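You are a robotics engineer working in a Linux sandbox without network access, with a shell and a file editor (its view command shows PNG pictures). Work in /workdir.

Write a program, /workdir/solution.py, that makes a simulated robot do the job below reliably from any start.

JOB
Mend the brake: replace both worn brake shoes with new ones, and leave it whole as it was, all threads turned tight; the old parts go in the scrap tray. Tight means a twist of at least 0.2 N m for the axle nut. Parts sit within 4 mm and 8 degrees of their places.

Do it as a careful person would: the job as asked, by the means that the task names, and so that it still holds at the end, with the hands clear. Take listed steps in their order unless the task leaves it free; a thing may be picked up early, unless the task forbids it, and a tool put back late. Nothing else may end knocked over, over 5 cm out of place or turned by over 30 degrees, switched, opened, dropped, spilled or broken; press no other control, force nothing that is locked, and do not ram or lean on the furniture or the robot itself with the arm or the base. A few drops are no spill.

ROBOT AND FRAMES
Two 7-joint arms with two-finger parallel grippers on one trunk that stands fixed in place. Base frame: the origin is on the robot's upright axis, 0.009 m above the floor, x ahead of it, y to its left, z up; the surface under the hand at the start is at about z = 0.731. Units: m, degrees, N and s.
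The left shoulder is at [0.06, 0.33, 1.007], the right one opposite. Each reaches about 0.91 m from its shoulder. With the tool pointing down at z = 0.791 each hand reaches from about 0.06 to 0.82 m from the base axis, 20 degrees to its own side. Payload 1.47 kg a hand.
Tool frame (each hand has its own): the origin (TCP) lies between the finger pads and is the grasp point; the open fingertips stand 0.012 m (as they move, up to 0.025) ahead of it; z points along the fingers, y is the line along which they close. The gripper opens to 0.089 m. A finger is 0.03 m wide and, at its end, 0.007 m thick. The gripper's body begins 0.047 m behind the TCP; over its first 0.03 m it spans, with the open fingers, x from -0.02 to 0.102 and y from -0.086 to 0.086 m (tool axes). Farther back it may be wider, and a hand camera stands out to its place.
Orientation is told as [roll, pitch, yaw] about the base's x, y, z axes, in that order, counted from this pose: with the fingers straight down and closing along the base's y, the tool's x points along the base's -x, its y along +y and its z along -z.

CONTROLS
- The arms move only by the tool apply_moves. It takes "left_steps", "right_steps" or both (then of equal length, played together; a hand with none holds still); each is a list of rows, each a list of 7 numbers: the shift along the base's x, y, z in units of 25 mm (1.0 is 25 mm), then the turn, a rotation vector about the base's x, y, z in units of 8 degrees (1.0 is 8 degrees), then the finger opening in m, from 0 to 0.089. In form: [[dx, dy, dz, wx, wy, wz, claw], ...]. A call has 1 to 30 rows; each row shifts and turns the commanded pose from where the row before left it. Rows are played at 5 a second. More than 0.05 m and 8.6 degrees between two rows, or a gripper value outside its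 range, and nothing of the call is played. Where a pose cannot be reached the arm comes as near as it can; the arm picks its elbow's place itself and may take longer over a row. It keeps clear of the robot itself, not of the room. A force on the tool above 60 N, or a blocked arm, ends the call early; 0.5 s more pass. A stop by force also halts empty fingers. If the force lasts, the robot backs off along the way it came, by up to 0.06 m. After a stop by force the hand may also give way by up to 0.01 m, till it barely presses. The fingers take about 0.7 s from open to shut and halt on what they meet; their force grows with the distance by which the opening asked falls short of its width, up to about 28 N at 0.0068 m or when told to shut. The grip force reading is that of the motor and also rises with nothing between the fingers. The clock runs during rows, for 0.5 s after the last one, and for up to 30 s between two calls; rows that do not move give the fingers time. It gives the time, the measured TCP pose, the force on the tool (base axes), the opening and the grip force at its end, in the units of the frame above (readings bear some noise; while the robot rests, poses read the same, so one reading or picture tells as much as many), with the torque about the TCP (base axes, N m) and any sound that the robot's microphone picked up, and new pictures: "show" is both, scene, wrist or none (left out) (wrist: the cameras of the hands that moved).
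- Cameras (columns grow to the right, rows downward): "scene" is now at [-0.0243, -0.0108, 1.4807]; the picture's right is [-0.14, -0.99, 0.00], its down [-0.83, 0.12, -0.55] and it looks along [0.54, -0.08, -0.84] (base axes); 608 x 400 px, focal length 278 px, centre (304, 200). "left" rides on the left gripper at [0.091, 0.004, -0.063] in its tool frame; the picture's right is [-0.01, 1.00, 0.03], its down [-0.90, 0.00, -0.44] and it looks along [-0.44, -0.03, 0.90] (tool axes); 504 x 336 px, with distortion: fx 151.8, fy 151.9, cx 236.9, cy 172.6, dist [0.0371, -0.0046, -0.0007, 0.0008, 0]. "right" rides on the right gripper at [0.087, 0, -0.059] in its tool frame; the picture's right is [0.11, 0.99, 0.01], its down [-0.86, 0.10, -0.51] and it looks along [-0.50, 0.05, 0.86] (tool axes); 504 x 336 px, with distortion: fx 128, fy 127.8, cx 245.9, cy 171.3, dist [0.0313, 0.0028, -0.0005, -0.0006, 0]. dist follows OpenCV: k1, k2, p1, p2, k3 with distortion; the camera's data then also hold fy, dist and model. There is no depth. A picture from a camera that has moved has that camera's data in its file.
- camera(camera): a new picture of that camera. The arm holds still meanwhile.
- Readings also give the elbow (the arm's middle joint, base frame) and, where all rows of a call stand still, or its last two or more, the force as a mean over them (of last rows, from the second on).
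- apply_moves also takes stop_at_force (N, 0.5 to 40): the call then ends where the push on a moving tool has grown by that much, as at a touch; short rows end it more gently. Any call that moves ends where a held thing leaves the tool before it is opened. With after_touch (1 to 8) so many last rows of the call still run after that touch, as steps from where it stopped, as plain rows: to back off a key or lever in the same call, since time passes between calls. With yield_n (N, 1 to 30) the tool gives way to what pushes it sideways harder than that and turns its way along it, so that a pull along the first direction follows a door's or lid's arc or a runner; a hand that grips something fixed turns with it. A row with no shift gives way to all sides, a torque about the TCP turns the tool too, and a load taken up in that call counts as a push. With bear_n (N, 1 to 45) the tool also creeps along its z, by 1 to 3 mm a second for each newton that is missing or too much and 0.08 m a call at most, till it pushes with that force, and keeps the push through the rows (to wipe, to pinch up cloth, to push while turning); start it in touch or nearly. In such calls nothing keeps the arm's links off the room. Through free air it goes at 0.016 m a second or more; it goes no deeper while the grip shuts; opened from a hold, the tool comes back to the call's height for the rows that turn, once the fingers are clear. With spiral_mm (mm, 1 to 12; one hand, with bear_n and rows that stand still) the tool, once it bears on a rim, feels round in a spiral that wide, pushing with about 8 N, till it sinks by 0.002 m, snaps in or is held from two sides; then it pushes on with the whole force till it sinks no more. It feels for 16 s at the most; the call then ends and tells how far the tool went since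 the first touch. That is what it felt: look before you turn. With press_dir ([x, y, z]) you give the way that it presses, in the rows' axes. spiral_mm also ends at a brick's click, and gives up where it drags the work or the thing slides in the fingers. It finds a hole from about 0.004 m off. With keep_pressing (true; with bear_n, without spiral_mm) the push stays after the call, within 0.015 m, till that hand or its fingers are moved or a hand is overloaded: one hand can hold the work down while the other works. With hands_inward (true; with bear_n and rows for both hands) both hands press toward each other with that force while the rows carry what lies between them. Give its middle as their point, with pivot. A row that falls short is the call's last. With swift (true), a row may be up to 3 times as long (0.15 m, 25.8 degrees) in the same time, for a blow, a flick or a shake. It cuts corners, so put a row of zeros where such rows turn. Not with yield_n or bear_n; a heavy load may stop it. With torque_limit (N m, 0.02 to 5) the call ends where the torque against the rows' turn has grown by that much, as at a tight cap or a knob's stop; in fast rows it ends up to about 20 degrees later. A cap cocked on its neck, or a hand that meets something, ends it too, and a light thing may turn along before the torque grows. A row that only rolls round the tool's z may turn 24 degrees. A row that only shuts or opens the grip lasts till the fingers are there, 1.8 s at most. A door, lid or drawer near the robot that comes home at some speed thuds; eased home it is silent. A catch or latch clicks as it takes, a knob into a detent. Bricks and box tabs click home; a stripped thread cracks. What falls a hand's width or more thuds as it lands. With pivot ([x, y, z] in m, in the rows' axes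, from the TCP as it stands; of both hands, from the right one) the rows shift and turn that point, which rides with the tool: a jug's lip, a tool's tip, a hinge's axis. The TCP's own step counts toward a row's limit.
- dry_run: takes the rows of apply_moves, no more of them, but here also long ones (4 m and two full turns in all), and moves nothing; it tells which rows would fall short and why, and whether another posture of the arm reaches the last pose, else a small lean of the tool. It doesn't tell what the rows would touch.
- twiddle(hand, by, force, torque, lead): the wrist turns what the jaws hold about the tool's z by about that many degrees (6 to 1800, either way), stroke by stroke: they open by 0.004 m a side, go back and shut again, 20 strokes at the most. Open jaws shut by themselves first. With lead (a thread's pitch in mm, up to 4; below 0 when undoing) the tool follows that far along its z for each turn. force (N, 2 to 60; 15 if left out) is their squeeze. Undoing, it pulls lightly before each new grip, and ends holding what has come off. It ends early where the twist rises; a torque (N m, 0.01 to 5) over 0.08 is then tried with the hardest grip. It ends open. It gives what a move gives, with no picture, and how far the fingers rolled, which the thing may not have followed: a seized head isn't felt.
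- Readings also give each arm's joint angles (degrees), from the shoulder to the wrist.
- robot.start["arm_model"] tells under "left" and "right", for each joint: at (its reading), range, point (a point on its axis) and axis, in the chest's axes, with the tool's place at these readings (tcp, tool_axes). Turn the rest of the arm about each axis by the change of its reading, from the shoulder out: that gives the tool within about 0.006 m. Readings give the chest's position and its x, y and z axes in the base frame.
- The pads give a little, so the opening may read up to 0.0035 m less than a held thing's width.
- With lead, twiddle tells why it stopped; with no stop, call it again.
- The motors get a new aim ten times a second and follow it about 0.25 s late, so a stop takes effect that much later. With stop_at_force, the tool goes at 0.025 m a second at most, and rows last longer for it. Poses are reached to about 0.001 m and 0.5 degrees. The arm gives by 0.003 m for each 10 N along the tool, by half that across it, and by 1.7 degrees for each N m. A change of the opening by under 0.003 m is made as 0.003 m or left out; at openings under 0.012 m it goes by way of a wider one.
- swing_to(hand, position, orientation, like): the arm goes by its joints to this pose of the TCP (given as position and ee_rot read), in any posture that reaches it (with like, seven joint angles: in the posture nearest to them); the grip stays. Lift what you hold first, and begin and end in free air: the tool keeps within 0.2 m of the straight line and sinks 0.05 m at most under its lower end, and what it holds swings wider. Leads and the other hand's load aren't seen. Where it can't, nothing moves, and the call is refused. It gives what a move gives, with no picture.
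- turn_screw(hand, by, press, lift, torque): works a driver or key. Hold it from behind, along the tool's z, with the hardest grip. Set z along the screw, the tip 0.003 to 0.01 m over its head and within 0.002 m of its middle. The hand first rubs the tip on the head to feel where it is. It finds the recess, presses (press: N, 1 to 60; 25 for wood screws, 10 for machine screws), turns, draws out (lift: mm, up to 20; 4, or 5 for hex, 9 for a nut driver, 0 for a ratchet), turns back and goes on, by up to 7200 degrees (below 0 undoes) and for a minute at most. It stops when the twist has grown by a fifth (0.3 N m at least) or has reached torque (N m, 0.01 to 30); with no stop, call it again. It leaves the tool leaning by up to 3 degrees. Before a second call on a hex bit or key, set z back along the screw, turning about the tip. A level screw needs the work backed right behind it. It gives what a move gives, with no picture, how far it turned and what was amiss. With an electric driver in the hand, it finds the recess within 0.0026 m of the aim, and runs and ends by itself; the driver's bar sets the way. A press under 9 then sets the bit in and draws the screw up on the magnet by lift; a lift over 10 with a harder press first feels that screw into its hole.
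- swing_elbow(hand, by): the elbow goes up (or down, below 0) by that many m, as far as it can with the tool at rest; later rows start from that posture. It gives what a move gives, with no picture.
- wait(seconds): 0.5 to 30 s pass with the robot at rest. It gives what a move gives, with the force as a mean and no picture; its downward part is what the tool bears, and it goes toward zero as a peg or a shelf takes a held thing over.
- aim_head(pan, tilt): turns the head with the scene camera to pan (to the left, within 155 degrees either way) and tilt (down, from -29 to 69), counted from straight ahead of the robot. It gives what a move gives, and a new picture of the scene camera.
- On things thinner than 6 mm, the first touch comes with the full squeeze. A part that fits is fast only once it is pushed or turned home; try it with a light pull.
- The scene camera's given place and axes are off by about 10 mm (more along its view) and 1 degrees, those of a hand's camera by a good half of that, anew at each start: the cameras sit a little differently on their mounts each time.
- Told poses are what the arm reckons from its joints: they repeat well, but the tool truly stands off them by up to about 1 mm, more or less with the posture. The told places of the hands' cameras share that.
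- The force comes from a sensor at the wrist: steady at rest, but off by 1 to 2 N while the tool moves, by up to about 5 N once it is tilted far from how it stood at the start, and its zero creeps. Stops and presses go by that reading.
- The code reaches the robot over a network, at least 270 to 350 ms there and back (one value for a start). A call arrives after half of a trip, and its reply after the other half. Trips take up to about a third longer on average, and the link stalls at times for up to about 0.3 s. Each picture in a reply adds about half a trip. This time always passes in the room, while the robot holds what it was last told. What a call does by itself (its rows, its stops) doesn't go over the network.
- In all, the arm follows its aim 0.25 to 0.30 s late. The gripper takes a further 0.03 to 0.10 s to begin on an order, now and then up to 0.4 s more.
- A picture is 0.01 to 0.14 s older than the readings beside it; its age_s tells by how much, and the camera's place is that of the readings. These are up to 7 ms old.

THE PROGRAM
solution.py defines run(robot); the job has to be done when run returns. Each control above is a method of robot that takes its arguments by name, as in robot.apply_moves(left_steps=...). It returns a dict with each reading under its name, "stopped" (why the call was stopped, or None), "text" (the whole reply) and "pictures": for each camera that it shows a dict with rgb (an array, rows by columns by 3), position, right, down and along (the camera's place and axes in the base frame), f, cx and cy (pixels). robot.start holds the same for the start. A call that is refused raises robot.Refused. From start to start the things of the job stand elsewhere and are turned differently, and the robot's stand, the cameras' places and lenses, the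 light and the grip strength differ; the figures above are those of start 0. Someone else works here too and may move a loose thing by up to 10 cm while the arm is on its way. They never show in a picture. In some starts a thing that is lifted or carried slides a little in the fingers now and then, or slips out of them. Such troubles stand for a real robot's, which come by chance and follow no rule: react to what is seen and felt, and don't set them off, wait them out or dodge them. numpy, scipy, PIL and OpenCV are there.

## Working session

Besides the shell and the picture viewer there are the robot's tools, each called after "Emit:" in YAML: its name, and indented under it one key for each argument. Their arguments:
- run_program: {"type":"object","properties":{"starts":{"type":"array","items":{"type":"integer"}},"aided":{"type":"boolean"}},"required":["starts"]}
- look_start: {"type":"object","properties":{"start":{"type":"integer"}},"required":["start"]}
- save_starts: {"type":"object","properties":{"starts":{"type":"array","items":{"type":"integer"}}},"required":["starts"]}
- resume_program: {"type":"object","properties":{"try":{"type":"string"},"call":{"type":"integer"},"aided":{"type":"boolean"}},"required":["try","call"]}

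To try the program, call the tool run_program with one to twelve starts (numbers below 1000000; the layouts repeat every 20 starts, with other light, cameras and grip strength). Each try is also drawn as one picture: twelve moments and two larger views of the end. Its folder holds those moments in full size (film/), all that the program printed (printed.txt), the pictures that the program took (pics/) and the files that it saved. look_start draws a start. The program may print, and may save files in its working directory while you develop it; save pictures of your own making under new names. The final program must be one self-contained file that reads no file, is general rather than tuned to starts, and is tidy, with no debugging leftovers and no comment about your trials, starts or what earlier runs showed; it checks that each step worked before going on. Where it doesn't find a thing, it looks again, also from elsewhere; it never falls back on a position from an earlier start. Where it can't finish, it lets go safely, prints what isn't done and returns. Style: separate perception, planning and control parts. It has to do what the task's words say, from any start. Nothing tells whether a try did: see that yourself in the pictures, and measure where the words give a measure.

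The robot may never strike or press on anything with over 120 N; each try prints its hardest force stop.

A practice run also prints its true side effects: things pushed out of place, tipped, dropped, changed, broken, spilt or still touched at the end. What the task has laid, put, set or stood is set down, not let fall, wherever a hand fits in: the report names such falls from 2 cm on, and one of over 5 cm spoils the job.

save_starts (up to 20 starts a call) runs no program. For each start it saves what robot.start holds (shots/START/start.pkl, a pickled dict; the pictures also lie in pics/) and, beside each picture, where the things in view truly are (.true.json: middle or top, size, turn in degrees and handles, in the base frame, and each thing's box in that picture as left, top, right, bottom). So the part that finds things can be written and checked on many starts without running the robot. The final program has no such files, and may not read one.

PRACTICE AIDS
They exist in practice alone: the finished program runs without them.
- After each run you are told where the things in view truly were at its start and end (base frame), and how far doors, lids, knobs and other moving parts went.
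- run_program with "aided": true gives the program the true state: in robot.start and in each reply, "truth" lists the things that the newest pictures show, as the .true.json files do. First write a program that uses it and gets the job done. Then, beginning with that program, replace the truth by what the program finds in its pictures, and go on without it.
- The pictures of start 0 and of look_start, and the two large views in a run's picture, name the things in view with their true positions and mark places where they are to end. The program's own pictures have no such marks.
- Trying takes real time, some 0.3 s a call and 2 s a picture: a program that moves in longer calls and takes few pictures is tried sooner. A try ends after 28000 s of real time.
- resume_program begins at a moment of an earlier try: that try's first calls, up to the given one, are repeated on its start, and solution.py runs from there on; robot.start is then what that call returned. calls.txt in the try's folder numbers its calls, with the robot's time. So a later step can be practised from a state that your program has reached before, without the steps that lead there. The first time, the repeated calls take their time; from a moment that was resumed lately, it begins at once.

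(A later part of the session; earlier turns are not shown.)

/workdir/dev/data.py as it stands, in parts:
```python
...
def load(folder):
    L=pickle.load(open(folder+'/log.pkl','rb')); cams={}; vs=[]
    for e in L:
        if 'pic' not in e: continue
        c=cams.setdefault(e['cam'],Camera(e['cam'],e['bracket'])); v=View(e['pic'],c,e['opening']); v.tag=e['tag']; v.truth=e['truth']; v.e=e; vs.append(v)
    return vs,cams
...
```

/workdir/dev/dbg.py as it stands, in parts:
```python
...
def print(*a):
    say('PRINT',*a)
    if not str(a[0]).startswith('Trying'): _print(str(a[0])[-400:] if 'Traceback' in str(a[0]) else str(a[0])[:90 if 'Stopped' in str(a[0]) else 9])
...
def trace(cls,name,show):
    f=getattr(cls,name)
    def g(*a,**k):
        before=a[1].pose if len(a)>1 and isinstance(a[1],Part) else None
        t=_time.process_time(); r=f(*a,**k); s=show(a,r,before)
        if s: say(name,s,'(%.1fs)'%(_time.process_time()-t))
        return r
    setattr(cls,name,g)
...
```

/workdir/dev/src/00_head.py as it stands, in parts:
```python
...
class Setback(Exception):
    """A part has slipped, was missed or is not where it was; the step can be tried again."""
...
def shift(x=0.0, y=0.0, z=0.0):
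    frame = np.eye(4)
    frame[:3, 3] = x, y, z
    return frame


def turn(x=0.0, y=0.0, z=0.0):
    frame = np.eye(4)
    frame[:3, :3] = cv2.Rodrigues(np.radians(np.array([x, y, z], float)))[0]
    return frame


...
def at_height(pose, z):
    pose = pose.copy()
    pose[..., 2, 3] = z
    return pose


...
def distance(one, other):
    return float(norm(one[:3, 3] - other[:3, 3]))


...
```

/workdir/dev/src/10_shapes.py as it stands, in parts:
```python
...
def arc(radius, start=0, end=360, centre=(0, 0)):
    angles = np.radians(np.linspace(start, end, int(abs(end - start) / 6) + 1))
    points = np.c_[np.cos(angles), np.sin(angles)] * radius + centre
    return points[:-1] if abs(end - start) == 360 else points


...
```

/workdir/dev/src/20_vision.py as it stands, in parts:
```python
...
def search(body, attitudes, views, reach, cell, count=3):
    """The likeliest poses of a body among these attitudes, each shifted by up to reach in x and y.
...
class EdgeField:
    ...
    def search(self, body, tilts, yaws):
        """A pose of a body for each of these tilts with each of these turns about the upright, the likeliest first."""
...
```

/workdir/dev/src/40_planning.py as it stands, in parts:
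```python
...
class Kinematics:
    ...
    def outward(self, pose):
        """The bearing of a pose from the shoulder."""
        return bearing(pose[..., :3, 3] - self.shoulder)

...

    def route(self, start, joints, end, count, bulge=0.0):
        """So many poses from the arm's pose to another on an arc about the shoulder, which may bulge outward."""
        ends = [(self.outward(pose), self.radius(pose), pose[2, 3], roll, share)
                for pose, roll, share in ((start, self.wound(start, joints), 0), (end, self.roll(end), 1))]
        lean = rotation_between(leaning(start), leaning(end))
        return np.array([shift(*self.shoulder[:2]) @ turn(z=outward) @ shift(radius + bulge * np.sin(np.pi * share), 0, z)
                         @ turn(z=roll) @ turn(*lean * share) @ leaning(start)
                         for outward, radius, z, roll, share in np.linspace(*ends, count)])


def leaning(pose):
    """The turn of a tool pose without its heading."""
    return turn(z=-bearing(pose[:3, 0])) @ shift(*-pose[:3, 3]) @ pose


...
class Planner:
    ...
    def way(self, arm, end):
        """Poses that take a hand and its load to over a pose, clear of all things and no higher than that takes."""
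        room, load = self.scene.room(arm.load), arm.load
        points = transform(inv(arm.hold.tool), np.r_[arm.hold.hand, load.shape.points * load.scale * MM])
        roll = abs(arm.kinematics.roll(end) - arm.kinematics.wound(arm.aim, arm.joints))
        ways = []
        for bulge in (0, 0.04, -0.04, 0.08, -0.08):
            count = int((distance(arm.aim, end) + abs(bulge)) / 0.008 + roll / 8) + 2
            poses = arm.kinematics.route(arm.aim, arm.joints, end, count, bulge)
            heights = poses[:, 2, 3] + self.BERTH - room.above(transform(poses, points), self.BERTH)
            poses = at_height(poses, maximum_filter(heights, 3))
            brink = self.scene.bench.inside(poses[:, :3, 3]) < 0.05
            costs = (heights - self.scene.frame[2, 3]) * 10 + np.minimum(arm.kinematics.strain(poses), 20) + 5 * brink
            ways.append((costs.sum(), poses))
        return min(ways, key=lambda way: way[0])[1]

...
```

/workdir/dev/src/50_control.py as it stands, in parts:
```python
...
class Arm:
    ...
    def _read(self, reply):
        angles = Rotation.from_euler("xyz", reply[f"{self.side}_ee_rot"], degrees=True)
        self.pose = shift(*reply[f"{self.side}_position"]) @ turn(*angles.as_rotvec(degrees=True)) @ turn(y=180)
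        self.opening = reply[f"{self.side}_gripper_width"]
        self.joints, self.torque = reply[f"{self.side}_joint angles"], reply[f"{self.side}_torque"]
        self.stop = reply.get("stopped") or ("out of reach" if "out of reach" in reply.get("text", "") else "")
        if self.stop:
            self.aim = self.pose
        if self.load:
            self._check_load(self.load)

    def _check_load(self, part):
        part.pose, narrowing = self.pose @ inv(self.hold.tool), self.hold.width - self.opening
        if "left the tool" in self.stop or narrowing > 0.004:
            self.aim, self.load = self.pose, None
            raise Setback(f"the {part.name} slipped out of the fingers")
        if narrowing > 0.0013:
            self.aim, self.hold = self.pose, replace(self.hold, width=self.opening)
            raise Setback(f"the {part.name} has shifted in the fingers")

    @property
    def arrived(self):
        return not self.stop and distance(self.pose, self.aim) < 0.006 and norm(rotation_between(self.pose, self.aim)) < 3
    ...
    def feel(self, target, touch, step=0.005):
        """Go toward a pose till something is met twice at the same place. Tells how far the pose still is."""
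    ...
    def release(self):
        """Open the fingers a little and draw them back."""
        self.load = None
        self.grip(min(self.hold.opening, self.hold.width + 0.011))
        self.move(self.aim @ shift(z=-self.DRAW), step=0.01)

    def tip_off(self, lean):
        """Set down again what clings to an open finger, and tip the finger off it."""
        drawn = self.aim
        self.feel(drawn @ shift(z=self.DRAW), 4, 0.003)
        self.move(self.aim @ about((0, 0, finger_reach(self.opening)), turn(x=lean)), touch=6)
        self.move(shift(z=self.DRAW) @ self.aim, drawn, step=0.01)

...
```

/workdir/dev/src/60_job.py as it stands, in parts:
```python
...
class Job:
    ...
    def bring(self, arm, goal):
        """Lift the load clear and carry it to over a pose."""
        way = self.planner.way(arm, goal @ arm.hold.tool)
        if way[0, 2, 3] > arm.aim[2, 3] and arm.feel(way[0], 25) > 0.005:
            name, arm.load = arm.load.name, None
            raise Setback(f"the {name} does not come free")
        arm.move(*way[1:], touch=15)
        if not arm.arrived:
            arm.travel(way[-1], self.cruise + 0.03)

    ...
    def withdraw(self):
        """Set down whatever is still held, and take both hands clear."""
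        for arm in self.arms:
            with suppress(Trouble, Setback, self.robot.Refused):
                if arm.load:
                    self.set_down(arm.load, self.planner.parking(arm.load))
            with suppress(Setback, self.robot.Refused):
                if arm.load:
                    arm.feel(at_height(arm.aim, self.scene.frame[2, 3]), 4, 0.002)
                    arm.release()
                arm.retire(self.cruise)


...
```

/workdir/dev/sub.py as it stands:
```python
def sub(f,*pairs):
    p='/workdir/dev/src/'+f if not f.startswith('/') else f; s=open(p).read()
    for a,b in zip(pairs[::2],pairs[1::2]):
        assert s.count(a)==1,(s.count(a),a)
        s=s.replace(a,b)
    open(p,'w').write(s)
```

```bash
cd /workdir; grep '^1[67][0-9] ' runs/036_start60/moves.txt | cut -c1-330 | sed 's/left joints allow.*\]//' ; for f in $(grep -l 'shifted\|slipped' runs/0[23]*_start*/trace.txt); do echo "== $f"; grep -B1 -A3 'SETBACK.*slipped' $f | grep -v PRINT | cut -c1-170; done 2>/dev/null | tail -75
```

```text
160 release/grip/_play apply_moves l rows 2 aim [494.6  71.6 810.8] pos [494.5  70.5 809.8] rot [0.3, 35.0, 160.4] J [  29   16   -4  130 -117    2  121] F [0.6, 0.2, -0.5] w 0.0171 | 
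161 release/move/_play apply_moves l rows 3 aim [478.3  77.4 835.4] pos [478.2  76.6 834.7] rot [0.3, 35.0, 160.4] J [  32   10   -9  136 -105    1  109] F [0.6, 0.0, -0.3] w 0.0171 | 
163 rise/move/_play apply_moves l rows 3 aim [478.3  77.4 900.5] pos [477.7  76.5 899.5] rot [0.3, 35.0, 160.4] J [ 34  -3  -8 146 -53   4  58] F [0.4, 0.4, -0.9] w 0.0171 | 
164 send/travel/swing swing_to l rows 0 aim [502.3  69.9 900.5] pos [502.1  70.  900.9] rot [0.2, 0.0, 159.7] J [ 31  12  -1 113   0  55  10] F [0.8, 0.7, 0.7] w 0.0171 | 
166 feel/move/_play apply_moves l rows 14 aim [503.4  69.7 833.6] pos [504.   69.9 833.5] rot [0.2, 0.0, 158.7] J [ 31  18  -1 117   0  45   9] F [0.6, 0.3, 0.5] w 0.0171 | 
168 pick_up/move/_play apply_moves l rows 1 aim [502.9  69.6 833.9] pos [503.   69.9 833.2] rot [0.2, 0.0, 159.2] J [ 31  18  -1 117   0  45   9] F [0.7, 0.4, 0.5] w 0.0171 | 
169 feel/move/_play apply_moves l rows 10 aim [502.9  69.6 805.9] pos [503.4  69.5 805.2] rot [0.1, 0.0, 159.2] J [ 31  21   0 118   0  41   9] F [0.3, 0.3, 0.5] w 0.0171 | 
170 pick_up/move/_play apply_moves l rows 1 aim [502.9  69.6 806.6] pos [503.3  69.5 806.3] rot [0.1, 0.0, 159.2] J [ 31  21   0 118   0  41   9] F [0.5, 0.3, 0.5] w 0.0171 | 
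171 take/grip/_play apply_moves l rows 2 aim [502.9  69.6 806.6] pos [503.1  69.3 806. ] rot [0.2, 0.0, 159.2] J [ 31  21   0 118   0  41   9] F [0.0, -0.5, 0.5] w 0.0084 | 
172 feel/move/_play apply_moves l rows 8 aim [502.9  69.6 842.6] pos [502.9  69.  842.1] rot [0.1, 0.0, 159.2] J [ 31  17   0 117   0  46   9] F [0.6, 0.5, -0.3] w 0.0067 | 
173 feel/move/_play apply_moves l rows 1 aim [502.9  69.  842.5] pos [503.   70.4 842.7] rot [0.1, 0.0, 159.2] J [ 31  17   0 117   0  46   9] F [0.7, 0.5, -0.2] w 0.0067 | 
174 bring/move/_play apply_moves l rows 26 aim [381.6  69.2 812.7] pos [468.9  66.8 903.7] rot [-0.1, 0.2, 142.9] J [ 31   7   2 119   0  53  -4] F [0.1, 0.3, 1.1] w 0.0 |  stopped in row 8 (left hand): the held thing left the tool; the commanded pose is now the meas
175 release/grip/_play apply_moves l rows 2 aim [468.9  66.8 903.7] pos [469.2  66.8 903.6] rot [-0.1, 0.2, 143.0] J [ 31   7   2 119   0  53  -4] F [0.6, 0.3, 0.6] w 0.0168 | 
176 release/move/_play apply_moves l rows 4 aim [468.8  66.8 933.7] pos [468.7  67.  933.6] rot [-0.1, 0.2, 143.0] J [ 31   5   2 117   0  58  -4] F [0.7, 0.1, 0.5] w 0.0168 | 
177 send/travel/swing swing_to l rows 0 aim [452.7  44.8 900.5] pos [452.9  44.6 900.4] rot [0.0, 0.1, 4.1] J [  32    7    4  120   -1   53 -140] F [1.0, 0.4, 0.7] w 0.0168 | 
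178 look_from/grip/_play apply_moves l rows 2 aim [452.7  44.8 900.5] pos [452.9  44.6 900.5] rot [0.0, 0.1, 4.1] J [  32    7    4  120   -1   53 -139] F [0.9, 0.4, 0.8] w 0.0888 | 
== runs/028_start21/trace.txt
[175 544s]    apply_moves l STOP the held thing left the tool [496.1 -85.6 857. ] [-0.6, 1.7, 0.9] 0.0 
[175 544s] SETBACK the worn right shoe slipped out of the fingers
[193 574s] locate worn right shoe True ag [0.49, 0.49] moved [-144.9   98.4  -21.2] [  32.3  -25.  -100.6] err [-139.2  -34.8   42.5] yaw 160/69.0 tilt 35/180 (37.1s)
[206 624s] locate worn right shoe True ag [0.3, 0.31] moved [-38.4 102.5 -40.2] [145.2 -13.2 -91.5] err [-177.9   67.2    1.9] yaw -36/69.0 tilt 81/180 (34.7s)
== runs/028_start31/trace.txt
[98 426s]    apply_moves l STOP the held thing left the tool [ 512.  -137.5  897.7] [-0.7, 0.0, -0.2] 0.0 
[98 426s] SETBACK the washer slipped out of the fingers
[115 455s] locate washer True ag [0.41, 0.41] moved [ 114.   -98.4 -108.2] [ -58.3 -108.6  125.7] err [114.  -97.9 -82. ] yaw 144/-102.0 tilt 89/0 (8.6s)
[125 484s] locate washer True ag [0.45, 0.46] moved [ 9.2 56.9  3. ] [-16.3  -6.1  93.1] err [123.1 -40.9 -79. ] yaw -164/-102.0 tilt 73/0 (8.0s)
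== runs/028_start34/trace.txt
[179 598s]    apply_moves l STOP the held thing left the tool [445.  -51.3 859.7] [0.8, -0.5, -0.5] 0.0 
[179 598s] SETBACK the worn right shoe slipped out of the fingers
[193 621s] locate worn right shoe True ag [0.46, 0.46] moved [ -0.1 -60.8 -41.1] [ -6.   -3.5 175.1] err [-0.3  1.5 -2.8] yaw 87/-88.0 tilt 5/0 (37.6s)
[193 621s] scrapping == worn right shoe left cost 1.4  [433.2 233.7 792.4] (0.9s)
== runs/029_start21/trace.txt
[94 380s]    apply_moves r STOP the held thing left the tool [ 450.8 -212.6  795.7] [0.7, 0.1, -0.3] 0.0 
[94 380s] SETBACK the washer slipped out of the fingers
[108 403s] locate washer True ag [0.61, 0.61] moved [ -4.    1.  -24.3] [-0.1 -0.  34.2] err [-0.2 -0.6  0.9] yaw -61/-113.0 tilt 0/0 (7.7s)
[108 403s] parking == drum left cost 2.4  [333.1  39.1 805.3] (0.5s)
--
[288 847s]    apply_moves r STOP the held thing left the tool [ 609.9 -281.5  812.1] [0.3, 0.6, -0.4] 0.0 
[288 847s] SETBACK the new right shoe slipped out of the fingers
[302 868s] locate new right shoe True ag [0.6, 0.61] moved [ -2.2 -18.4 -24.6] [ 0.1 -0.1 -3.8] err [ 0.1 -0.7  2.1] yaw -90/-91.0 tilt 0/0 (42.3s)
[312 916s] locate new right shoe True ag [0.61, 0.61] moved [ 0.1 -0.3 -0.1] [ 0.  -0.   0.1] err [ 0.2 -1.   2. ] yaw -90/-91.0 tilt 0/0 (36.9s)
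== runs/029_start25/trace.txt
[341 990s]    apply_moves l STOP the held thing left the tool [325.8   8.1 784.6] [0.2, -0.4, -1.0] 0.0 
[341 990s] SETBACK the washer slipped out of the fingers
[355 1011s] locate washer True ag [0.49, 0.49] moved [-12.1   3.1 -25.5] [-0.   0.2 37.1] err [-0.2  1.2 -0.6] yaw -62/-98.0 tilt 0/0 (7.6s)
[355 1011s] fitting == washer left cost 0.0  [479.4 -45.4 850.4] (0.6s)
== runs/031_start21/trace.txt
[283 794s]    apply_moves l STOP the held thing left the tool [402.2 232.4 815.6] [-1.5, 0.3, 0.0] 0.0 
[283 794s] SETBACK the return spring slipped out of the fingers
[297 815s] locate return spring True ag [0.51, 0.51] moved [ -6.    5.7 -44.2] [0.1 0.5 6.5] err [ 0.1 -1.4 -0.2] yaw -88/-88.0 tilt 7/7 (31.2s)
[297 815s] fitting == return spring right cost 1.0  [507.3 -26.9 817.2] (0.4s)
== runs/031_start37/trace.txt
[345 1031s]    apply_moves r STOP touch [511.2 156.9 825.2] [-0.7, -0.6, 0.2] 0.0 
[345 1031s] SETBACK the new left shoe slipped out of the fingers
[363 1061s] locate new left shoe True ag [0.56, 0.56] moved [-12.    2.1 -11.8] [ -1.7  -8.9 -14.4] err [ 1.5 -0.2  0.8] yaw -112/68.0 tilt 9/171 (28.0s)
[363 1061s] fitting == new left shoe left cost 0.7  [502.  157.5 811.5] (0.3s)
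== runs/031_start51/trace.txt
[80 390s]    apply_moves l STOP the held thing left the tool [366.3 -23.1 801.9] [0.1, 0.9, 0.0] 0.0 
[80 390s] SETBACK the axle nut slipped out of the fingers
[94 412s] locate axle nut True ag [0.53, 0.53] moved [  1.7   2.5 -24.9] [   0.3   -0.1 -115. ] err [0.  0.4 0.7] yaw -168/-107.0 tilt 0/0 (8.2s)
[94 412s] parking == drum left cost 1.8  [ 329.7 -180.7  809.4] (0.5s)
--
[258 777s]    apply_moves r STOP the held thing left the tool [ 524.5 -239.   844.2] [0.0, 0.6, -0.5] 0.0 
[258 777s] SETBACK the new right shoe slipped out of the fingers
[272 798s] locate new right shoe True ag [0.57, 0.57] moved [ 74.9  19.9 -37.1] [ 47.3 -81.9 -53.8] err [-0.9 -1.4 -1.4] yaw -89/85.0 tilt 90/90 (40.8s)
[282 847s] locate new right shoe True ag [0.55, 0.55] moved [0.  0.3 0.4] [-0.   0.4 -0. ] err [-0.9 -1.1 -1. ] yaw -111/85.0 tilt 90/90 (42.6s)
== runs/033_start47/trace.txt
[90 336s]    apply_moves l STOP the held thing left the tool [583.4 -81.6 782.2] [0.4, 0.3, 0.0] 0.0 
[90 336s] SETBACK the washer slipped out of the fingers
[108 367s] locate washer True ag [0.6, 0.6] moved [ -0.2   0.6 -24.8] [ -0.   -0.1 113.1] err [ 0.2  0.  -0.2] yaw 11/-94.0 tilt 0/0 (8.0s)
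[108 367s] parking == drum left cost 1.9  [382.6  25.7 791.1] (0.5s)
--
[349 962s]    apply_moves l STOP the held thing left the tool [503.6 -97.1 806.2] [0.3, 0.4, 0.7] 0.0 
[349 962s] SETBACK the new right shoe slipped out of the fingers
[366 991s] locate new right shoe True ag [0.54, 0.54] moved [ 13.  -13.8 -34. ] [ 0.1  0.1 -4.6] err [ 1.7  0.3 -0.2] yaw -53/-54.0 tilt 0/0 (35.9s)
[366 991s] fitting == new right shoe left cost 0.4  [551.5 -13.1 806. ] (0.4s)
== runs/036_start60/trace.txt
[174 595s]    apply_moves l STOP the held thing left the tool [468.9  66.8 903.7] [0.1, 0.3, 1.1] 0.0 
[174 595s] SETBACK the worn left shoe slipped out of the fingers
[187 616s] locate worn left shoe False ag [0.41, 0.44] moved [0. 0. 0.] [0. 0. 0.] err [-29.4  76.1  98.4] yaw -127/-92.0 tilt 0/0 (40.4s)
[197 666s] locate worn left shoe False ag [0.25, 0.26] moved [0. 0. 0.] [0. 0. 0.] err [-29.4  76.1  98.4] yaw -127/-92.0 tilt 0/0 (39.7s)
== runs/036_start63/trace.txt
[75 343s]    apply_moves l STOP the held thing left the tool [422.6 107.6 828.9] [-0.2, -0.1, -0.1] 0.0 
[75 343s] SETBACK the axle nut slipped out of the fingers
[89 367s] locate axle nut True ag [0.54, 0.54] moved [  6.1  -0.1 -53.8] [ 0.4 -0.5 63.1] err [0.5 0.5 0.7] yaw 99/159.0 tilt 0/0 (8.3s)
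[89 367s] parking == drum right cost 1.4  [597.1 -70.7 806.9] (0.4s)
== runs/036_start67/trace.txt
[257 713s]    apply_moves l STOP the held thing left the tool [553.7  13.5 903.2] [0.1, 0.1, -0.2] 0.0 
[257 713s] SETBACK the new left shoe slipped out of the fingers
[270 732s] locate new left shoe True ag [0.56, 0.56] moved [  96.8 -126.3 -130.5] [ -44.4 -174.3   -0. ] err [-1.2 -1.   0.3] yaw -27/153.0 tilt 180/0 (39.6s)
[285 789s] locate new left shoe True ag [0.54, 0.55] moved [-0.5  1.1 -0.1] [-0.   0.1  0.3] err [-1.6  0.1  0.2] yaw -26/153.0 tilt 180/0 (38.3s)
```

View /workdir/runs/036_start60/film.png

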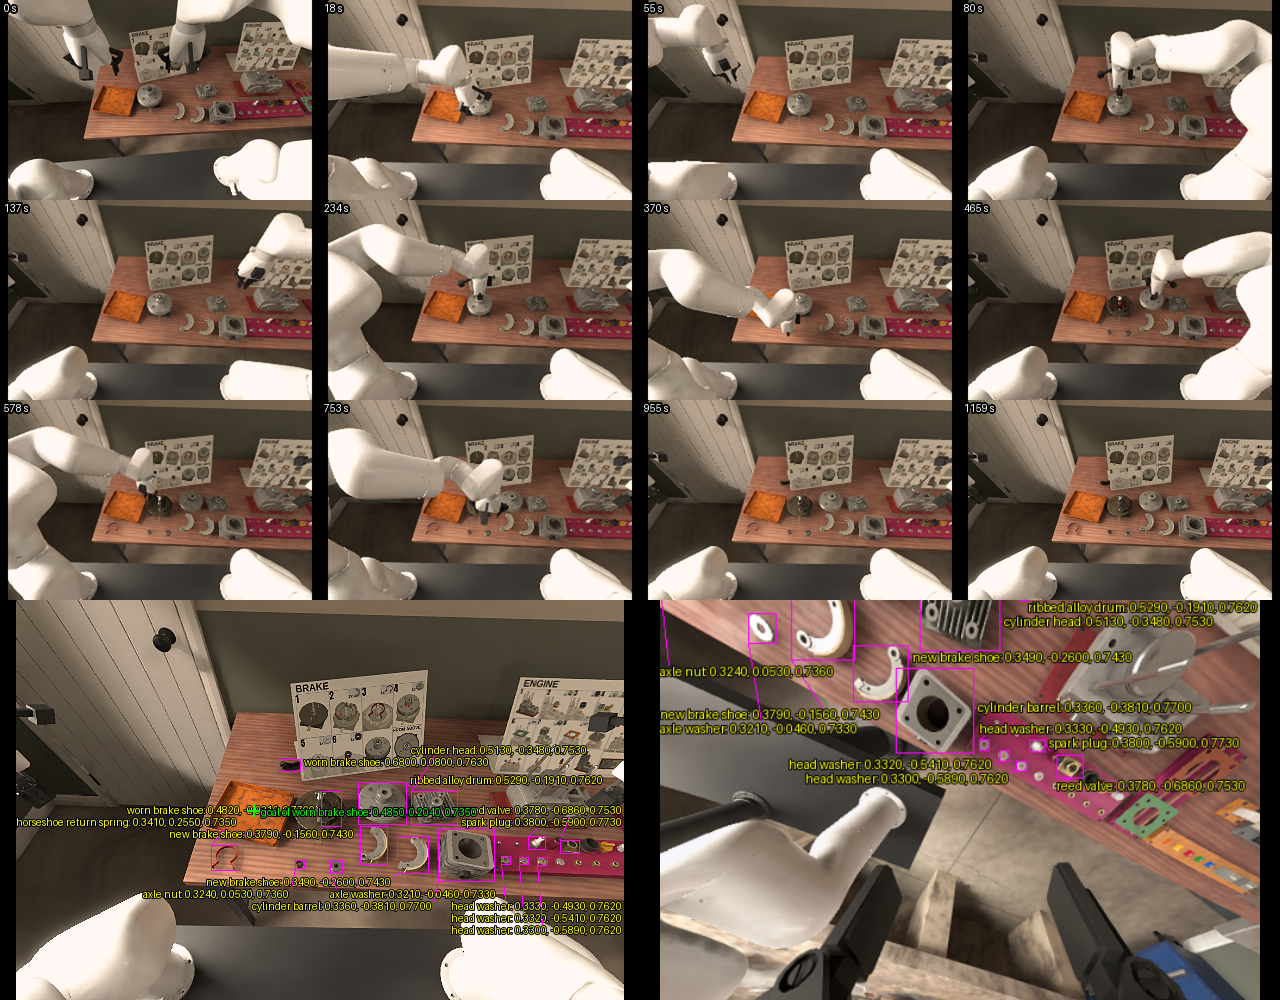

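```bash
cd /workdir; cat > dev/v10.py <<'EOF'
import re,glob,collections
res=collections.defaultdict(list)
for d in sorted(glob.glob('/workdir/runs/0[23]*_start*')):
    try: M=open(d+'/moves.txt').read().split('\n'); T=open(d+'/trace.txt').read().split('\n')
    except FileNotFoundError: continue
    if int(d.split('/')[-1][:3])<26: continue
    sc=[float(re.search(r'scale ([0-9.]+)',l).group(1)) for l in T if ' scale ' in l]
    if not sc: continue
    plans=[(int(l[1:].split()[0]),re.search(r'== (.*) (left|right) cost',l).group(1)) for l in T if '== ' in l and 'cost' in l]
    confs=[(int(l[1:].split()[0]),re.search(r'confirm (.*) (True|False)',l).group(1)) for l in T if ' confirm ' in l]
    cur=None
    for l in M:
        if not l: continue
        n=int(l.split()[0]); w=float(re.search(r' w ([0-9.]+) \|',l).group(1))*1000
        if ' take/grip' in l:
            name=[p for k,p in confs if k<n][-1]; cur=[w/sc[0]]; res[name.replace('left ','').replace('right ','')].append((d.split('/')[-1],n,cur))
        elif 'release/' in l or 'twiddle' in l: cur=None
        elif cur is not None and abs(w/sc[0]-cur[-1])>0.45: cur.append(w/sc[0])
import numpy as np
for k,v in res.items():
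    f=np.array([c[0] for _,_,c in v]); print(k,len(v),'first',np.percentile(f,(0,5,25,50,75,95,100)).round(1))
    for d,n,c in v:
        if len(c)>1: print('    ',d,n,np.round(c,1))
EOF
python dev/v10.py
```

```text
axle nut 95 first [11.1 18.5 18.7 18.8 18.9 19.  19.2]
     031_start39 75 [19.2 18.5]
     031_start51 77 [18.9  0. ]
     036_start63 73 [18.8  0. ]
     036_start67 460 [19.2 18.7]
washer 96 first [31.2 31.3 31.4 31.6 31.7 31.9 32.1]
     028_start31 97 [31.4  0. ]
     029_start21 91 [31.7  0. ]
     029_start25 340 [31.6  0. ]
     033_start47 88 [31.7  0. ]
drum 89 first [43.1 43.3 43.4 43.5 43.6 43.7 44.2]
return spring 101 first [ 3.8 58.  58.1 58.2 58.3 58.5 59.2]
     031_start21 281 [58.4  0. ]
     031_start21 308 [58.4 57.8]
worn shoe 178 first [0.  6.8 7.  7.3 8.5 8.7 9.1]
     028_start21 174 [7.2 0. ]
     028_start27 165 [7.3 6.8]
     028_start32 174 [7.3 6.5]
     028_start32 242 [6.9 6.2]
     028_start34 159 [7.3 6.6]
     028_start34 178 [7.3 0. ]
     028_start34 227 [7.3 6.6]
     029_start29 207 [8.4 6.8]
     031_start28 185 [7.3 6.8]
     031_start37 207 [8.4 9.1 8.4]
     036_start60 171 [8.4 6.7 0. ]
     036_start62 159 [6.8 7.4]
     036_start65 191 [6.8 7.4]
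     036_start68 189 [7.1 7.6]
     036_start69 171 [8.8 8.3]
new shoe 136 first [ 5.9  7.   8.4  8.5  8.7  9.1 12. ]
     029_start21 286 [8.7 0. ]
     029_start24 281 [8.4 8.9]
     031_start37 286 [8.4 9.1 8.4 9.1 8.4 9.1]
     031_start37 331 [9.1 6.9 6.3 6.9 6.3 0. ]
     031_start51 255 [8.4 0. ]
     033_start47 347 [8.5 0. ]
     036_start64 280 [8.4 8.9]
     036_start67 254 [8.5 0. ]
```

```bash
cd /workdir; grep '^\[2[01][0-9] ' runs/029_start29/trace.txt | cut -c1-200; echo; grep -h 'follow worn' runs/03[16]_start*/trace.txt | sed 's/.*follow//; s/None ag//' | cut -c1-150; grep -n 'def shoe' -A22 dev/src/10_shapes.py; cat >> dev/v10.py <<'EOF'
print()
for d,n,c in res['worn shoe']:
    if d[:3] in('031','036'): print(d[4:],n,np.round(c[0],1),end='; ')
EOF
python dev/v10.py | tail -1
```

```text
[202 612s] missing  [('axle n', 0.47), ('washer', 0.56), ('drum', 0.51), ('worn l', 0.5), ('new ri', 0.51), ('new le', 0.61)] (0.5s)
[202 612s] confirm worn right shoe True ag [0.44] moved [ 0.6  0.3 -0. ] [ 0.  -0.   1.4] err [ 0.4  1.7 -0.2] yaw -72/-73.0 tilt 0/0 (0.1s)
[204 617s] confirm worn right shoe True ag [0.47] moved [ 0.6 -0.2  0. ] [-0.  -0.   0.1] err [ 1.   1.5 -0.2] yaw -72/-73.0 tilt 0/0 (0.2s)
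[212 648s] follow worn right shoe None ag [0.21, 0.3] moved [-0.  -0.1 -6.1] [-3.2  6.4  1.5] err [-5.4 -1.2  3.1] yaw 93/105.0 tilt 7/12 (1.1s)
[215 654s]    apply_moves l STOP touch [393.2 292.5 795. ] [-0.3, 0.4, 0.3] 0.0061 
[216 655s]    apply_moves l STOP touch [393.2 292.7 795. ] [-0.1, 0.2, -0.6] 0.0061 
[219 658s] confirm worn right shoe False ag [0.19] moved [0. 0. 0.] [0. 0. 0.] err [-7.1  4.1  0.3] yaw 91/104.0 tilt 0/0 (0.2s)

 worn left shoe  [0.53, 0.54] moved [0.9 1.  0.7] [ 1.1 -0.7 -0.8] err [ 1.4 -0.9  0.7] yaw -113/68.0 tilt 1/179 (0.9s)
 worn right shoe  [0.53, 0.53] moved [ 0.3 -2.6  0.7] [-1.4  0.3  1.6] err [ 1.2 -1.9  0.3] yaw -107/-108.0 tilt 2/1 (0.9s)
 worn left shoe  [0.47, 0.47] moved [-0.2  2.5  0.9] [ 0.7  0.3 -1.2] err [1.8 0.9 1.6] yaw -64/117.0 tilt 1/180 (1.0s)
 worn right shoe  [0.49, 0.5] moved [-0.1  2.1  0.7] [1.9 0.4 1.3] err [ 1.4 -0.3  2.1] yaw 122/122.0 tilt 2/0 (0.9s)
 worn left shoe  [0.52, 0.52] moved [-1.7  1.6  0.3] [0.4 0.3 0.2] err [0.7 1.  0.7] yaw -68/114.0 tilt 1/180 (0.9s)
 worn right shoe  [0.43, 0.44] moved [ 1.2  2.2 -0.5] [ 2.  -3.4  0.3] err [2.4 0.5 2. ] yaw 101/106.0 tilt 4/4 (1.0s)
 worn left shoe  [0.48, 0.49] moved [-0.5  2.   0.7] [ 1.5  0.4 -1. ] err [1.1 1.7 1.2] yaw -84/97.0 tilt 2/180 (1.0s)
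 worn right shoe  [0.52, 0.53] moved [-0.5 -1.6 -0.1] [ 0.6 -1.3  3.9] err [ 1.4  0.3 -0.8] yaw -75/-77.0 tilt 1/1 (0.8s)
 worn left shoe  [0.49, 0.49] moved [0.8 2.3 0.7] [ 1.5  0.3 -1.6] err [1.9 1.  0.4] yaw -74/107.0 tilt 2/180 (1.0s)
 worn right shoe  [0.3, 0.47] moved [-0.7  2.6 -0.8] [1.4 0.5 0.2] err [-0.4  1.1  0.5] yaw 111/111.0 tilt 2/0 (1.1s)
 worn left shoe  [0.51, 0.51] moved [-0.5 -1.9  1.2] [-1.6  0.5  0. ] err [-1.9  0.8  1. ] yaw 71/-108.0 tilt 2/180 (0.9s)
 worn right shoe  [0.54, 0.55] moved [-0.3 -2.3 -0.1] [-1.1 -0.   1.6] err [ 1.1 -0.6  0.9] yaw -103/-104.0 tilt 1/0 (0.8s)
 worn left shoe  [0.51, 0.52] moved [ 0.1 -2.3  0.4] [-0.9 -0.1 -0.5] err [-1.  -0.4 -0.4] yaw 87/-91.0 tilt 1/180 (0.6s)
 worn right shoe  [0.53, 0.53] moved [-0.6 -2.1  0.4] [-1.2  0.1  0.7] err [ 1.6 -1.5  0.7] yaw -102/-104.0 tilt 1/0 (1.0s)
 worn left shoe  [0.52, 0.52] moved [-0.2  2.   0.1] [ 0.8 -0.3  0.1] err [ 0.4  0.1 -0.7] yaw -95/86.0 tilt 1/180 (0.9s)
 worn right shoe  [0.52, 0.52] moved [ 0.1 -1.3 -0.5] [-0.8 -0.1  0.9] err [ 0.8 -0.4 -0.3] yaw -91/-92.0 tilt 1/0 (0.9s)
 worn left shoe  [0.48, 0.48] moved [0.4 2.  1.1] [ 1.  -0.3  0. ] err [2.2 0.1 0.6] yaw -90/91.0 tilt 1/180 (1.0s)
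 worn right shoe  [0.29, 0.52] moved [ 0.2  2.  -2.3] [ 1.9 -0.8  1.4] err [-0.5  0.1  1.6] yaw 95/94.0 tilt 2/1 (0.9s)
 worn left shoe  [0.48, 0.49] moved [0.4 1.5 0.6] [ 1.5 -0.5 -1.3] err [1.5 1.1 1.1] yaw -105/76.0 tilt 2/180 (0.9s)
 worn right shoe  [0.5, 0.5] moved [-1.8  2.2 -1.6] [ 1.  -0.9  3.1] err [-1.5  0.4  1. ] yaw 83/83.0 tilt 1/1 (0.8s)
 worn left shoe  [0.53, 0.53] moved [ 1.1 -2.5 -0.3] [-1.7 -0.9 -1.4] err [-0.9 -0.6 -0.2] yaw 104/-73.0 tilt 2/180 (0.9s)
 worn right shoe  [0.57, 0.57] moved [-0.1  1.5  1. ] [1.6 0.7 0.3] err [-0.8  0.4  0.9] yaw 95/95.0 tilt 2/0 (0.7s)
 worn left shoe  [0.5, 0.5] moved [-0.2  2.1  0.9] [ 0.6 -0.2 -1.3] err [0.2 1.1 0.6] yaw -71/111.0 tilt 1/180 (0.6s)
 worn right shoe  [0.52, 0.53] moved [-0.5  2.4  1. ] [1.4 0.4 0.2] err [-1.5  0.4  1. ] yaw 100/100.0 tilt 1/0 (0.9s)
 worn left shoe  [0.54, 0.55] moved [0.5 2.2 0.2] [ 1.2 -0.6 -0.1] err [1.3 0.3 0.7] yaw -114/67.0 tilt 1/180 (0.9s)
 worn right shoe  [0.54, 0.55] moved [0.9 2.2 1.1] [ 1.4 -0.4 -0.5] err [-0.6  0.8  0.7] yaw 74/73.0 tilt 1/0 (0.9s)
 worn left shoe  [0.51, 0.51] moved [ 0.4  1.5 -0.2] [ 1.  -0.7 -0.2] err [ 1.8 -0.1  0.6] yaw -95/87.0 tilt 1/180 (1.0s)
 worn right shoe  [0.57, 0.57] moved [ 0.4 -2.8  0.3] [-1.2  0.2  2.2] err [ 1.  -1.2  0.6] yaw -99/-101.0 tilt 1/0 (1.2s)
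 worn left shoe  [0.51, 0.52] moved [0.1 2.1 0.1] [ 1.4 -0.5  0.3] err [1.5 0.6 1.1] yaw -93/89.0 tilt 2/180 (1.3s)
 worn right shoe  [0.54, 0.54] moved [0.8 1.8 1.5] [ 0.7 -0.7  0.2] err [-0.3  0.7  0.9] yaw 79/78.0 tilt 1/0 (1.2s)
 worn left shoe  [0.49, 0.49] moved [1.  1.5 1.5] [ 0.4 -0.9 -1.2] err [ 1.1  0.2 -0. ] yaw -100/82.0 tilt 1/180 (1.0s)
 worn right shoe  [0.5, 0.5] moved [0.3 2.3 0.8] [ 1.6 -0.5  0.2] err [-0.5  0.3  0.5] yaw 89/88.0 tilt 2/0 (1.5s)
 worn left shoe  [0.5, 0.5] moved [0.9 1.8 0.9] [ 1.5  0.1 -1.6] err [1.1 0.8 0.6] yaw -103/79.0 tilt 2/179 (1.3s)
 worn right shoe  [0.53, 0.54] moved [-0.3 -2.5 -0.1] [-1.8  1.2  1.6] err [ 0.8 -0.1  0.2] yaw -109/-111.0 tilt 2/1 (1.3s)
 worn left shoe  [0.49, 0.5] moved [-0.7  1.8 -0.2] [ 1.4 -0.1 -0.4] err [ 1.  -0.7 -0.8] yaw -98/84.0 tilt 1/180 (1.2s)
 worn right shoe  [0.51, 0.51] moved [ 0.3 -2.3  0.8] [-0.6 -0.1  2. ] err [ 1.3 -0.6 -0.4] yaw -90/-91.0 tilt 1/0 (0.9s)
 worn left shoe  [0.5, 0.51] moved [0.6 2.2 0.3] [ 0.5 -0.2 -1.2] err [2.6 0.  0.6] yaw -93/89.0 tilt 0/180 (1.0s)
 worn right shoe  [0.53, 0.53] moved [0.1 2.5 0.2] [ 0.7 -0.   1. ] err [-0.4  0.5  1.6] yaw 95/94.0 tilt 1/1 (0.9s)
 worn left shoe  [0.46, 0.46] moved [-0.5  2.   1.3] [ 0.9 -0.  -1.4] err [1.  1.7 1.5] yaw -61/120.0 tilt 1/180 (1.2s)
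 worn right shoe  [0.47, 0.48] moved [-0.7  0.9  2. ] [1.6 0.3 1.7] err [ 0.6 -0.3  2.6] yaw 124/123.0 tilt 2/1 (1.6s)
 worn left shoe  [0.46, 0.46] moved [0.3 2.  0.5] [ 0.9  0.6 -0.6] err [1.9 0.8 1.3] yaw -95/86.0 tilt 1/180 (1.0s)
 worn right shoe  [0.5, 0.5] moved [ 0.8 -2.1 -0.3] [-1.5 -0.5  2. ] err [ 1.5 -0.7  1.2] yaw -85/-86.0 tilt 2/0 (1.1s)
 worn left shoe  [0.48, 0.48] moved [ 0.4 -2.4 -0.1] [-1.5 -0.9 -1.1] err [-0.4 -0.2  1.3] yaw 99/-79.0 tilt 2/180 (1.1s)
 worn right shoe  [0.52, 0.53] moved [ 1.5 -1.8 -1.8] [-1.7  1.1  3.8] err [ 1.4 -0.7  1.3] yaw -67/-68.0 tilt 2/1 (1.0s)
 worn left shoe  [0.51, 0.51] moved [1.1 1.7 0.6] [ 1.3 -0.7 -1.2] err [2.5 0.2 0.5] yaw -107/74.0 tilt 2/180 (1.1s)
 worn right shoe  [0.51, 0.51] moved [-0.4  2.   0.1] [ 0.6 -0.3  1.6] err [-1.9  0.5 -1.1] yaw 83/82.0 tilt 1/0 (1.0s)
174:def shoe_shape(lining):
175-    return Shape([
176-        Prism(band(54.6, 58.3, -73, 62), 0, 24),
177-        Prism(band(58.3, 58.3 + lining, -64, 54), 0, 24, marked=True),
178-        Prism(band(37, 55, -72, 66), 9.5, 15, hole=disc(2.7, *PEG)),
179-        Prism(disc(10.7, *PIN), 6, 18.3, hole=disc(4.6, *PIN)),
180-        Prism(box(4.7, 17.9, -55, -37), 6, 18.3)])
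181-
182-
183-NEW_SHOES, WORN_SHOES = ((shape, shape.mirrored()) for shape in (shoe_shape(3.2), shoe_shape(0.6)))
184-
185-TRAY_FLOOR = 4.0
186-TRAY = Shape([
187-    Prism(box(-110, 110, -91, 91), 0, 28, hole=box(-107, 107, -88, 88)),
188-    Prism(box(-109, 109, -90, 90), 0, TRAY_FLOOR, drawn=False)], spacing=4)
189-
190-# A finger: origin in the middle of its tip's inner edge, y toward its back, z out of the tip.
191-FINGER = Shape([
192-    Prism(box(-15, 15, 0, 7.2), -39.3, -2.1),
193-    Prism(box(-15, 15, 7, 13), -30, -11, drawn=False),
194-    Prism(box(-18, 18, 3, 30), -45, -30, drawn=False),
195-    Prism(box(-18, 18, 0, 50), -75, -45, drawn=False)], spacing=1)
196-
start21 155 6.9; start21 167 8.4; start21 185 7.2; start21 197 8.4; start28 154 7.3; start28 166 8.3; start28 185 7.3; start28 196 8.3; start37 166 7.3; start37 177 9.1; start37 195 7.3; start37 207 8.4; start38 170 7.1; start38 182 8.4; start38 200 7.1; start38 211 7.1; start39 164 7.3; start39 176 8.3; start39 196 6.6; start39 207 8.3; start40 163 7.1; start40 179 8.5; start40 203 7.1; start40 215 8.5; start42 156 6.8; start42 171 8.5; start42 195 7.2; start42 207 8.5; start46 170 7.0; start46 181 8.7; start46 199 7.0; start46 211 8.7; start47 154 6.9; start47 165 8.5; start47 184 6.9; start47 196 8.5; start51 185 7.2; start51 197 8.4; start51 216 7.2; start51 232 8.4; start52 160 7.1; start52 171 8.8; start52 190 7.1; start52 202 8.3; start53 152 7.3; start53 163 8.5; start53 182 7.3; start53 194 8.5; start60 158 7.3; start60 171 8.4; start61 155 7.3; start61 168 8.3; start61 186 7.3; start61 199 8.3; start62 159 6.8; start62 171 8.6; start62 190 6.8; start62 202 8.6; start63 181 7.1; start63 194 8.6; start63 212 7.1; start63 225 8.6; start64 161 7.2; start64 173 8.4; start64 191 6.7; start64 203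 8.4; start65 159 6.8; start65 172 8.5; start65 191 6.8; start65 204 8.5; start66 159 7.0; start66 171 8.7; start66 190 7.0; start66 202 8.7; start67 154 6.8; start67 167 8.5; start67 185 6.8; start67 197 8.5; start68 157 7.1; start68 170 8.5; start68 189 7.1; start68 202 8.7; start69 159 7.0; start69 171 8.8; start69 191 7.0; start69 203 8.3; start70 162 7.0; start70 174 8.6; start70 193 7.0; start70 205 8.6; start71 157 7.3; start71 170 8.5; start71 188 7.3; start71 206 8.5; 
```

```bash
cd /workdir/dev; python - <<'EOF'
from sub import sub
sub('50_control.py','''        if self.load:
            self._check_load(self.load)

    def _check_load(self, part):
        part.pose, narrowing = self.pose @ inv(self.hold.tool), self.hold.width - self.opening
        if "left the tool" in self.stop or narrowing > 0.004:
            self.aim, self.load = self.pose, None
            raise Setback(f"the {part.name} slipped out of the fingers")
        if narrowing > 0.0013:
            self.aim, self.hold = self.pose, replace(self.hold, width=self.opening)
            raise Setback(f"the {part.name} has shifted in the fingers")
''','''        if self.load:
            self._check_load(self.load)

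    def _check_load(self, part):
        part.pose = self.pose @ inv(self.hold.tool)
        if "left the tool" in self.stop or self.hold.width - self.opening > 0.004:
            self.aim, self.load = self.pose, None
            raise Setback(f"the {part.name} slipped out of the fingers")

    @property
    def loose(self):
        """The load has slid so far that the fingers hold only its edge."""
        return self.hold.width - self.opening > 0.0013
''','''    def tip_off(self, lean):''','''    def lay_down(self):
        """Lower the load straight onto whatever is under it, and let go."""
        self.feel(shift(z=-0.25) @ self.aim, 4, 0.003)
        self.release()

    def tip_off(self, lean):''')
sub('60_job.py','''        way = self.planner.way(arm, goal @ arm.hold.tool)
        if way[0, 2, 3] > arm.aim[2, 3] and arm.feel(way[0], 25) > 0.005:
            name, arm.load = arm.load.name, None
            raise Setback(f"the {name} does not come free")
''','''        way, name = self.planner.way(arm, goal @ arm.hold.tool), arm.load.name
        stuck = way[0, 2, 3] > arm.aim[2, 3] and arm.feel(way[0], 25) > 0.005
        if stuck or arm.loose:
            arm.lay_down()
            raise Setback(f"the {name} does not come free" if stuck else f"the {name} has slid in the fingers")
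''','''                if arm.load:
                    arm.feel(at_height(arm.aim, self.scene.frame[2, 3]), 4, 0.002)
                    arm.release()
''','''                if arm.load:
                    arm.lay_down()
''')
sub('40_planning.py','''    def route(self, start, joints, end, count, bulge=0.0):
        """So many poses from the arm's pose to another on an arc about the shoulder, which may bulge outward."""''','''    def route(self, start, joints, end, count, bulge=(0.0, 0.0)):
        """So many poses from the arm's pose to another on an arc about the shoulder, whose middle may be shifted."""''',
'''        return np.array([shift(*self.shoulder[:2]) @ turn(z=outward) @ shift(radius + bulge * np.sin(np.pi * share), 0, z)
                         @ turn(z=roll) @ turn(*lean * share) @ leaning(start)
''','''        return np.array([shift(*self.shoulder[:2] + np.sin(np.pi * share) * np.array(bulge)) @ turn(z=outward)
                         @ shift(radius, 0, z) @ turn(z=roll) @ turn(*lean * share) @ leaning(start)
''','''        for bulge in (0, 0.04, -0.04, 0.08, -0.08):
            count = int((distance(arm.aim, end) + abs(bulge)) / 0.008 + roll / 8) + 2
''','''        for bulge in [(0, 0), *arc(0.04)[::10], *arc(0.08, 30, 390)[::10], *arc(0.12)[::10]]:
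            count = int((distance(arm.aim, end) + 1.5 * norm(bulge)) / 0.008 + roll / 8) + 2
''')
EOF
cat data.py | head -80; cat v7.py; grep -n 'def arc' -A5 src/10_shapes.py
```

```text
from lib import *
import glob,re
def load(folder):
    L=pickle.load(open(folder+'/log.pkl','rb')); cams={}; vs=[]
    for e in L:
        if 'pic' not in e: continue
        c=cams.setdefault(e['cam'],Camera(e['cam'],e['bracket'])); v=View(e['pic'],c,e['opening']); v.tag=e['tag']; v.truth=e['truth']; v.e=e; vs.append(v)
    return vs,cams
def tr(vs,name):
    out={}
    for v in vs:
        for t in v.truth or []:
            if t['name']==name: out[t.get('tilt',0)>90]=t
    return [out[k] for k in sorted(out)]
SURV={int(re.search(r'start(\d+)',f).group(1)):f for f in glob.glob('/workdir/runs/01[345]_start*')}
def calibrated(s):
    vs,cams=load(SURV[s]); P,sc,C=pickle.load(open(f'/workdir/dev/cache/cal{s}.pkl','rb'))
    for k in cams: cams[k].correction=C[k]
    return vs,Body(CLOSED_BRAKE,P,sc)
def things(s,b):
    P,S,shoes=pickle.load(open(f'/workdir/dev/cache/things{s}.pkl','rb'))
    return [Body(sh,p,b.scale) for sh,p in zip(NEW_SHOES,shoes)]
def draw_bench(B,view,label=''):
    im=sample(view.image,view.project(B.ground))[:,:,::-1].astype('u1').copy()
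    col=cv2.applyColorMap(np.clip(B.heights*1270,0,255).astype('u1'),cv2.COLORMAP_TURBO); im[B.heights>0]=col[B.heights>0]; im[~B.top]//=3
    im=im[::-1].copy(); cv2.putText(im,label,(3,20),0,0.7,(0,255,255),2); return im
def replay(f):
    """views of a run, with the scene set to what the program believed at each"""
    L=pickle.load(open(f+'/log.pkl','rb')); last=L[-1]; vs,cams=load(f)
    for k,c in last['corr'].items():
        if k in cams: cams[k].correction=c
    sc=Scene(Body(CLOSED_BRAKE,last['frame'],last['scale'])); sc.new_shoes=sc.shoes(NEW_SHOES,'new')
    if last.get('bench'): sc.bench.top,sc.bench.heights=last['bench']
    sc.start=last.get('start')
    for v in vs:
        if not v.e.get('parts'): continue
        for p in sc.parts:
            p.pose=v.e['parts'].get(p.name,p.pose)
            if p.shape in WORN_SHOES and v.e.get('sides'): p.shape=WORN_SHOES[v.e['sides'][p.name]<0]
        if v.e.get('tray'): sc.tray=Body(TRAY,*v.e['tray'])
        yield sc,v

import types
def planner_of(sc):
    return Planner(sc,[types.SimpleNamespace(side=k,kinematics=Kinematics(sc.start,k),load=None,resting=False) for k in ('left','right')])

def searches(f):
    """(scene, part, five views, located pose) for each locate in a run"""
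    lines=[(int(l[1:].split()[0]),re.search(r'locate (.*?) (True|False)',l).group(1)) for l in open(f+'/trace.txt') if ' locate ' in l]
    hist=[]; want=dict(lines); allv=pickle.load(open(f+'/log.pkl','rb'))
    for S,v in replay(f):
        hist.append(v)
        if v.e['n'] in want:
            p=[p for p in S.parts if p.name==want[v.e['n']]][0]
            nxt=[e for e in allv if e.get('n',0)>v.e['n']]
            got=replace(p,pose=nxt[0]['parts'][p.name]) if nxt else p
            if nxt and p.shape in WORN_SHOES: got.shape=WORN_SHOES[nxt[0]['sides'][p.name]<0]
            yield S,p,hist[-5:],got
# dry planning of the whole job on the surveyed layouts
from data import *
import types
ims=[]
def fake_arms(s):
    st=pickle.load(open(f'/workdir/shots/{s}/start.pkl','rb'))
    return [types.SimpleNamespace(side=k,kinematics=Kinematics(st,k),load=None,resting=False) for k in ('left','right')]
for s in range(int(sys.argv[1]),20,2):
    vs,b=calibrated(s); t=time.time(); S=Scene(b); M=[v for v in vs if v.tag=='map']
    ok=S.find_nut(vs[3:7]); n=tr(vs,'axle nut')[0]
    S.find_tray(vs[1:3]); S.find_new_shoes(M); S.bench.survey(vs[1:],[b],S.bodies)
    0 and print(s,'nut',ok,(S.nut.middle-n['centre'])*1000,'%.1f'%((bearing(S.nut.pose[:3,0])-n['yaw']+30)%60-30),[round(distance(a.pose,c.pose)*1000) for a,c in zip(S.new_shoes,things(s,b))],'%.1fs'%(time.time()-t))
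    P=Planner(S,fake_arms(s)); im=draw_bench(S.bench,vs[0],str(s))[::-1].copy(); out=[]; t=time.time()
    def do(part,m):
        out.append('%s:%s%.1f%s'%(part.name[:6],m.arm.side[0],m.cost,'*'*m.stopover+'/'*int(m.grip.tool[2,2]>-0.9))); part.pose=m.goal
        if not S.on_brake(m.goal):
            for c in S.bench.cells(transform(m.goal,part.footprint))[0]: cv2.circle(im,tuple(map(int,c)),1,(0,255,0) if not m.stopover else (255,0,255),-1)
    try:
        [P.sounding(a) for a in P.arms]
        for p in S.parts[:4]: do(p,P.parking(p))
        for p in S.worn_shoes[::-1]:
            for i in range(4):
                m=P.scrapping(p); do(p,m)
                if not m.stopover: break
        for p in S.new_shoes+S.parts[3::-1]:
            for i in range(3):
                m=P.fitting(p); do(p,m)
                if not m.stopover: break
            if p.side: out.append('shut:'+P.shutting(p)[0].side[0]); p.pose=S.seat(p)
    except Trouble as e: out.append(str(e))
    print(s,*[o for o in out if len(sys.argv)>2 or 'worn' in o or ' the ' in o],'%.1fs'%(time.time()-t)); ims.append(im[::-1])
sheet(ims,2,f'/tmp/m{sys.argv[1]}.png')
5:def arc(radius, start=0, end=360, centre=(0, 0)):
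6-    angles = np.radians(np.linspace(start, end, int(abs(end - start) / 6) + 1))
7-    points = np.c_[np.cos(angles), np.sin(angles)] * radius + centre
8-    return points[:-1] if abs(end - start) == 360 else points
9-
10-
```

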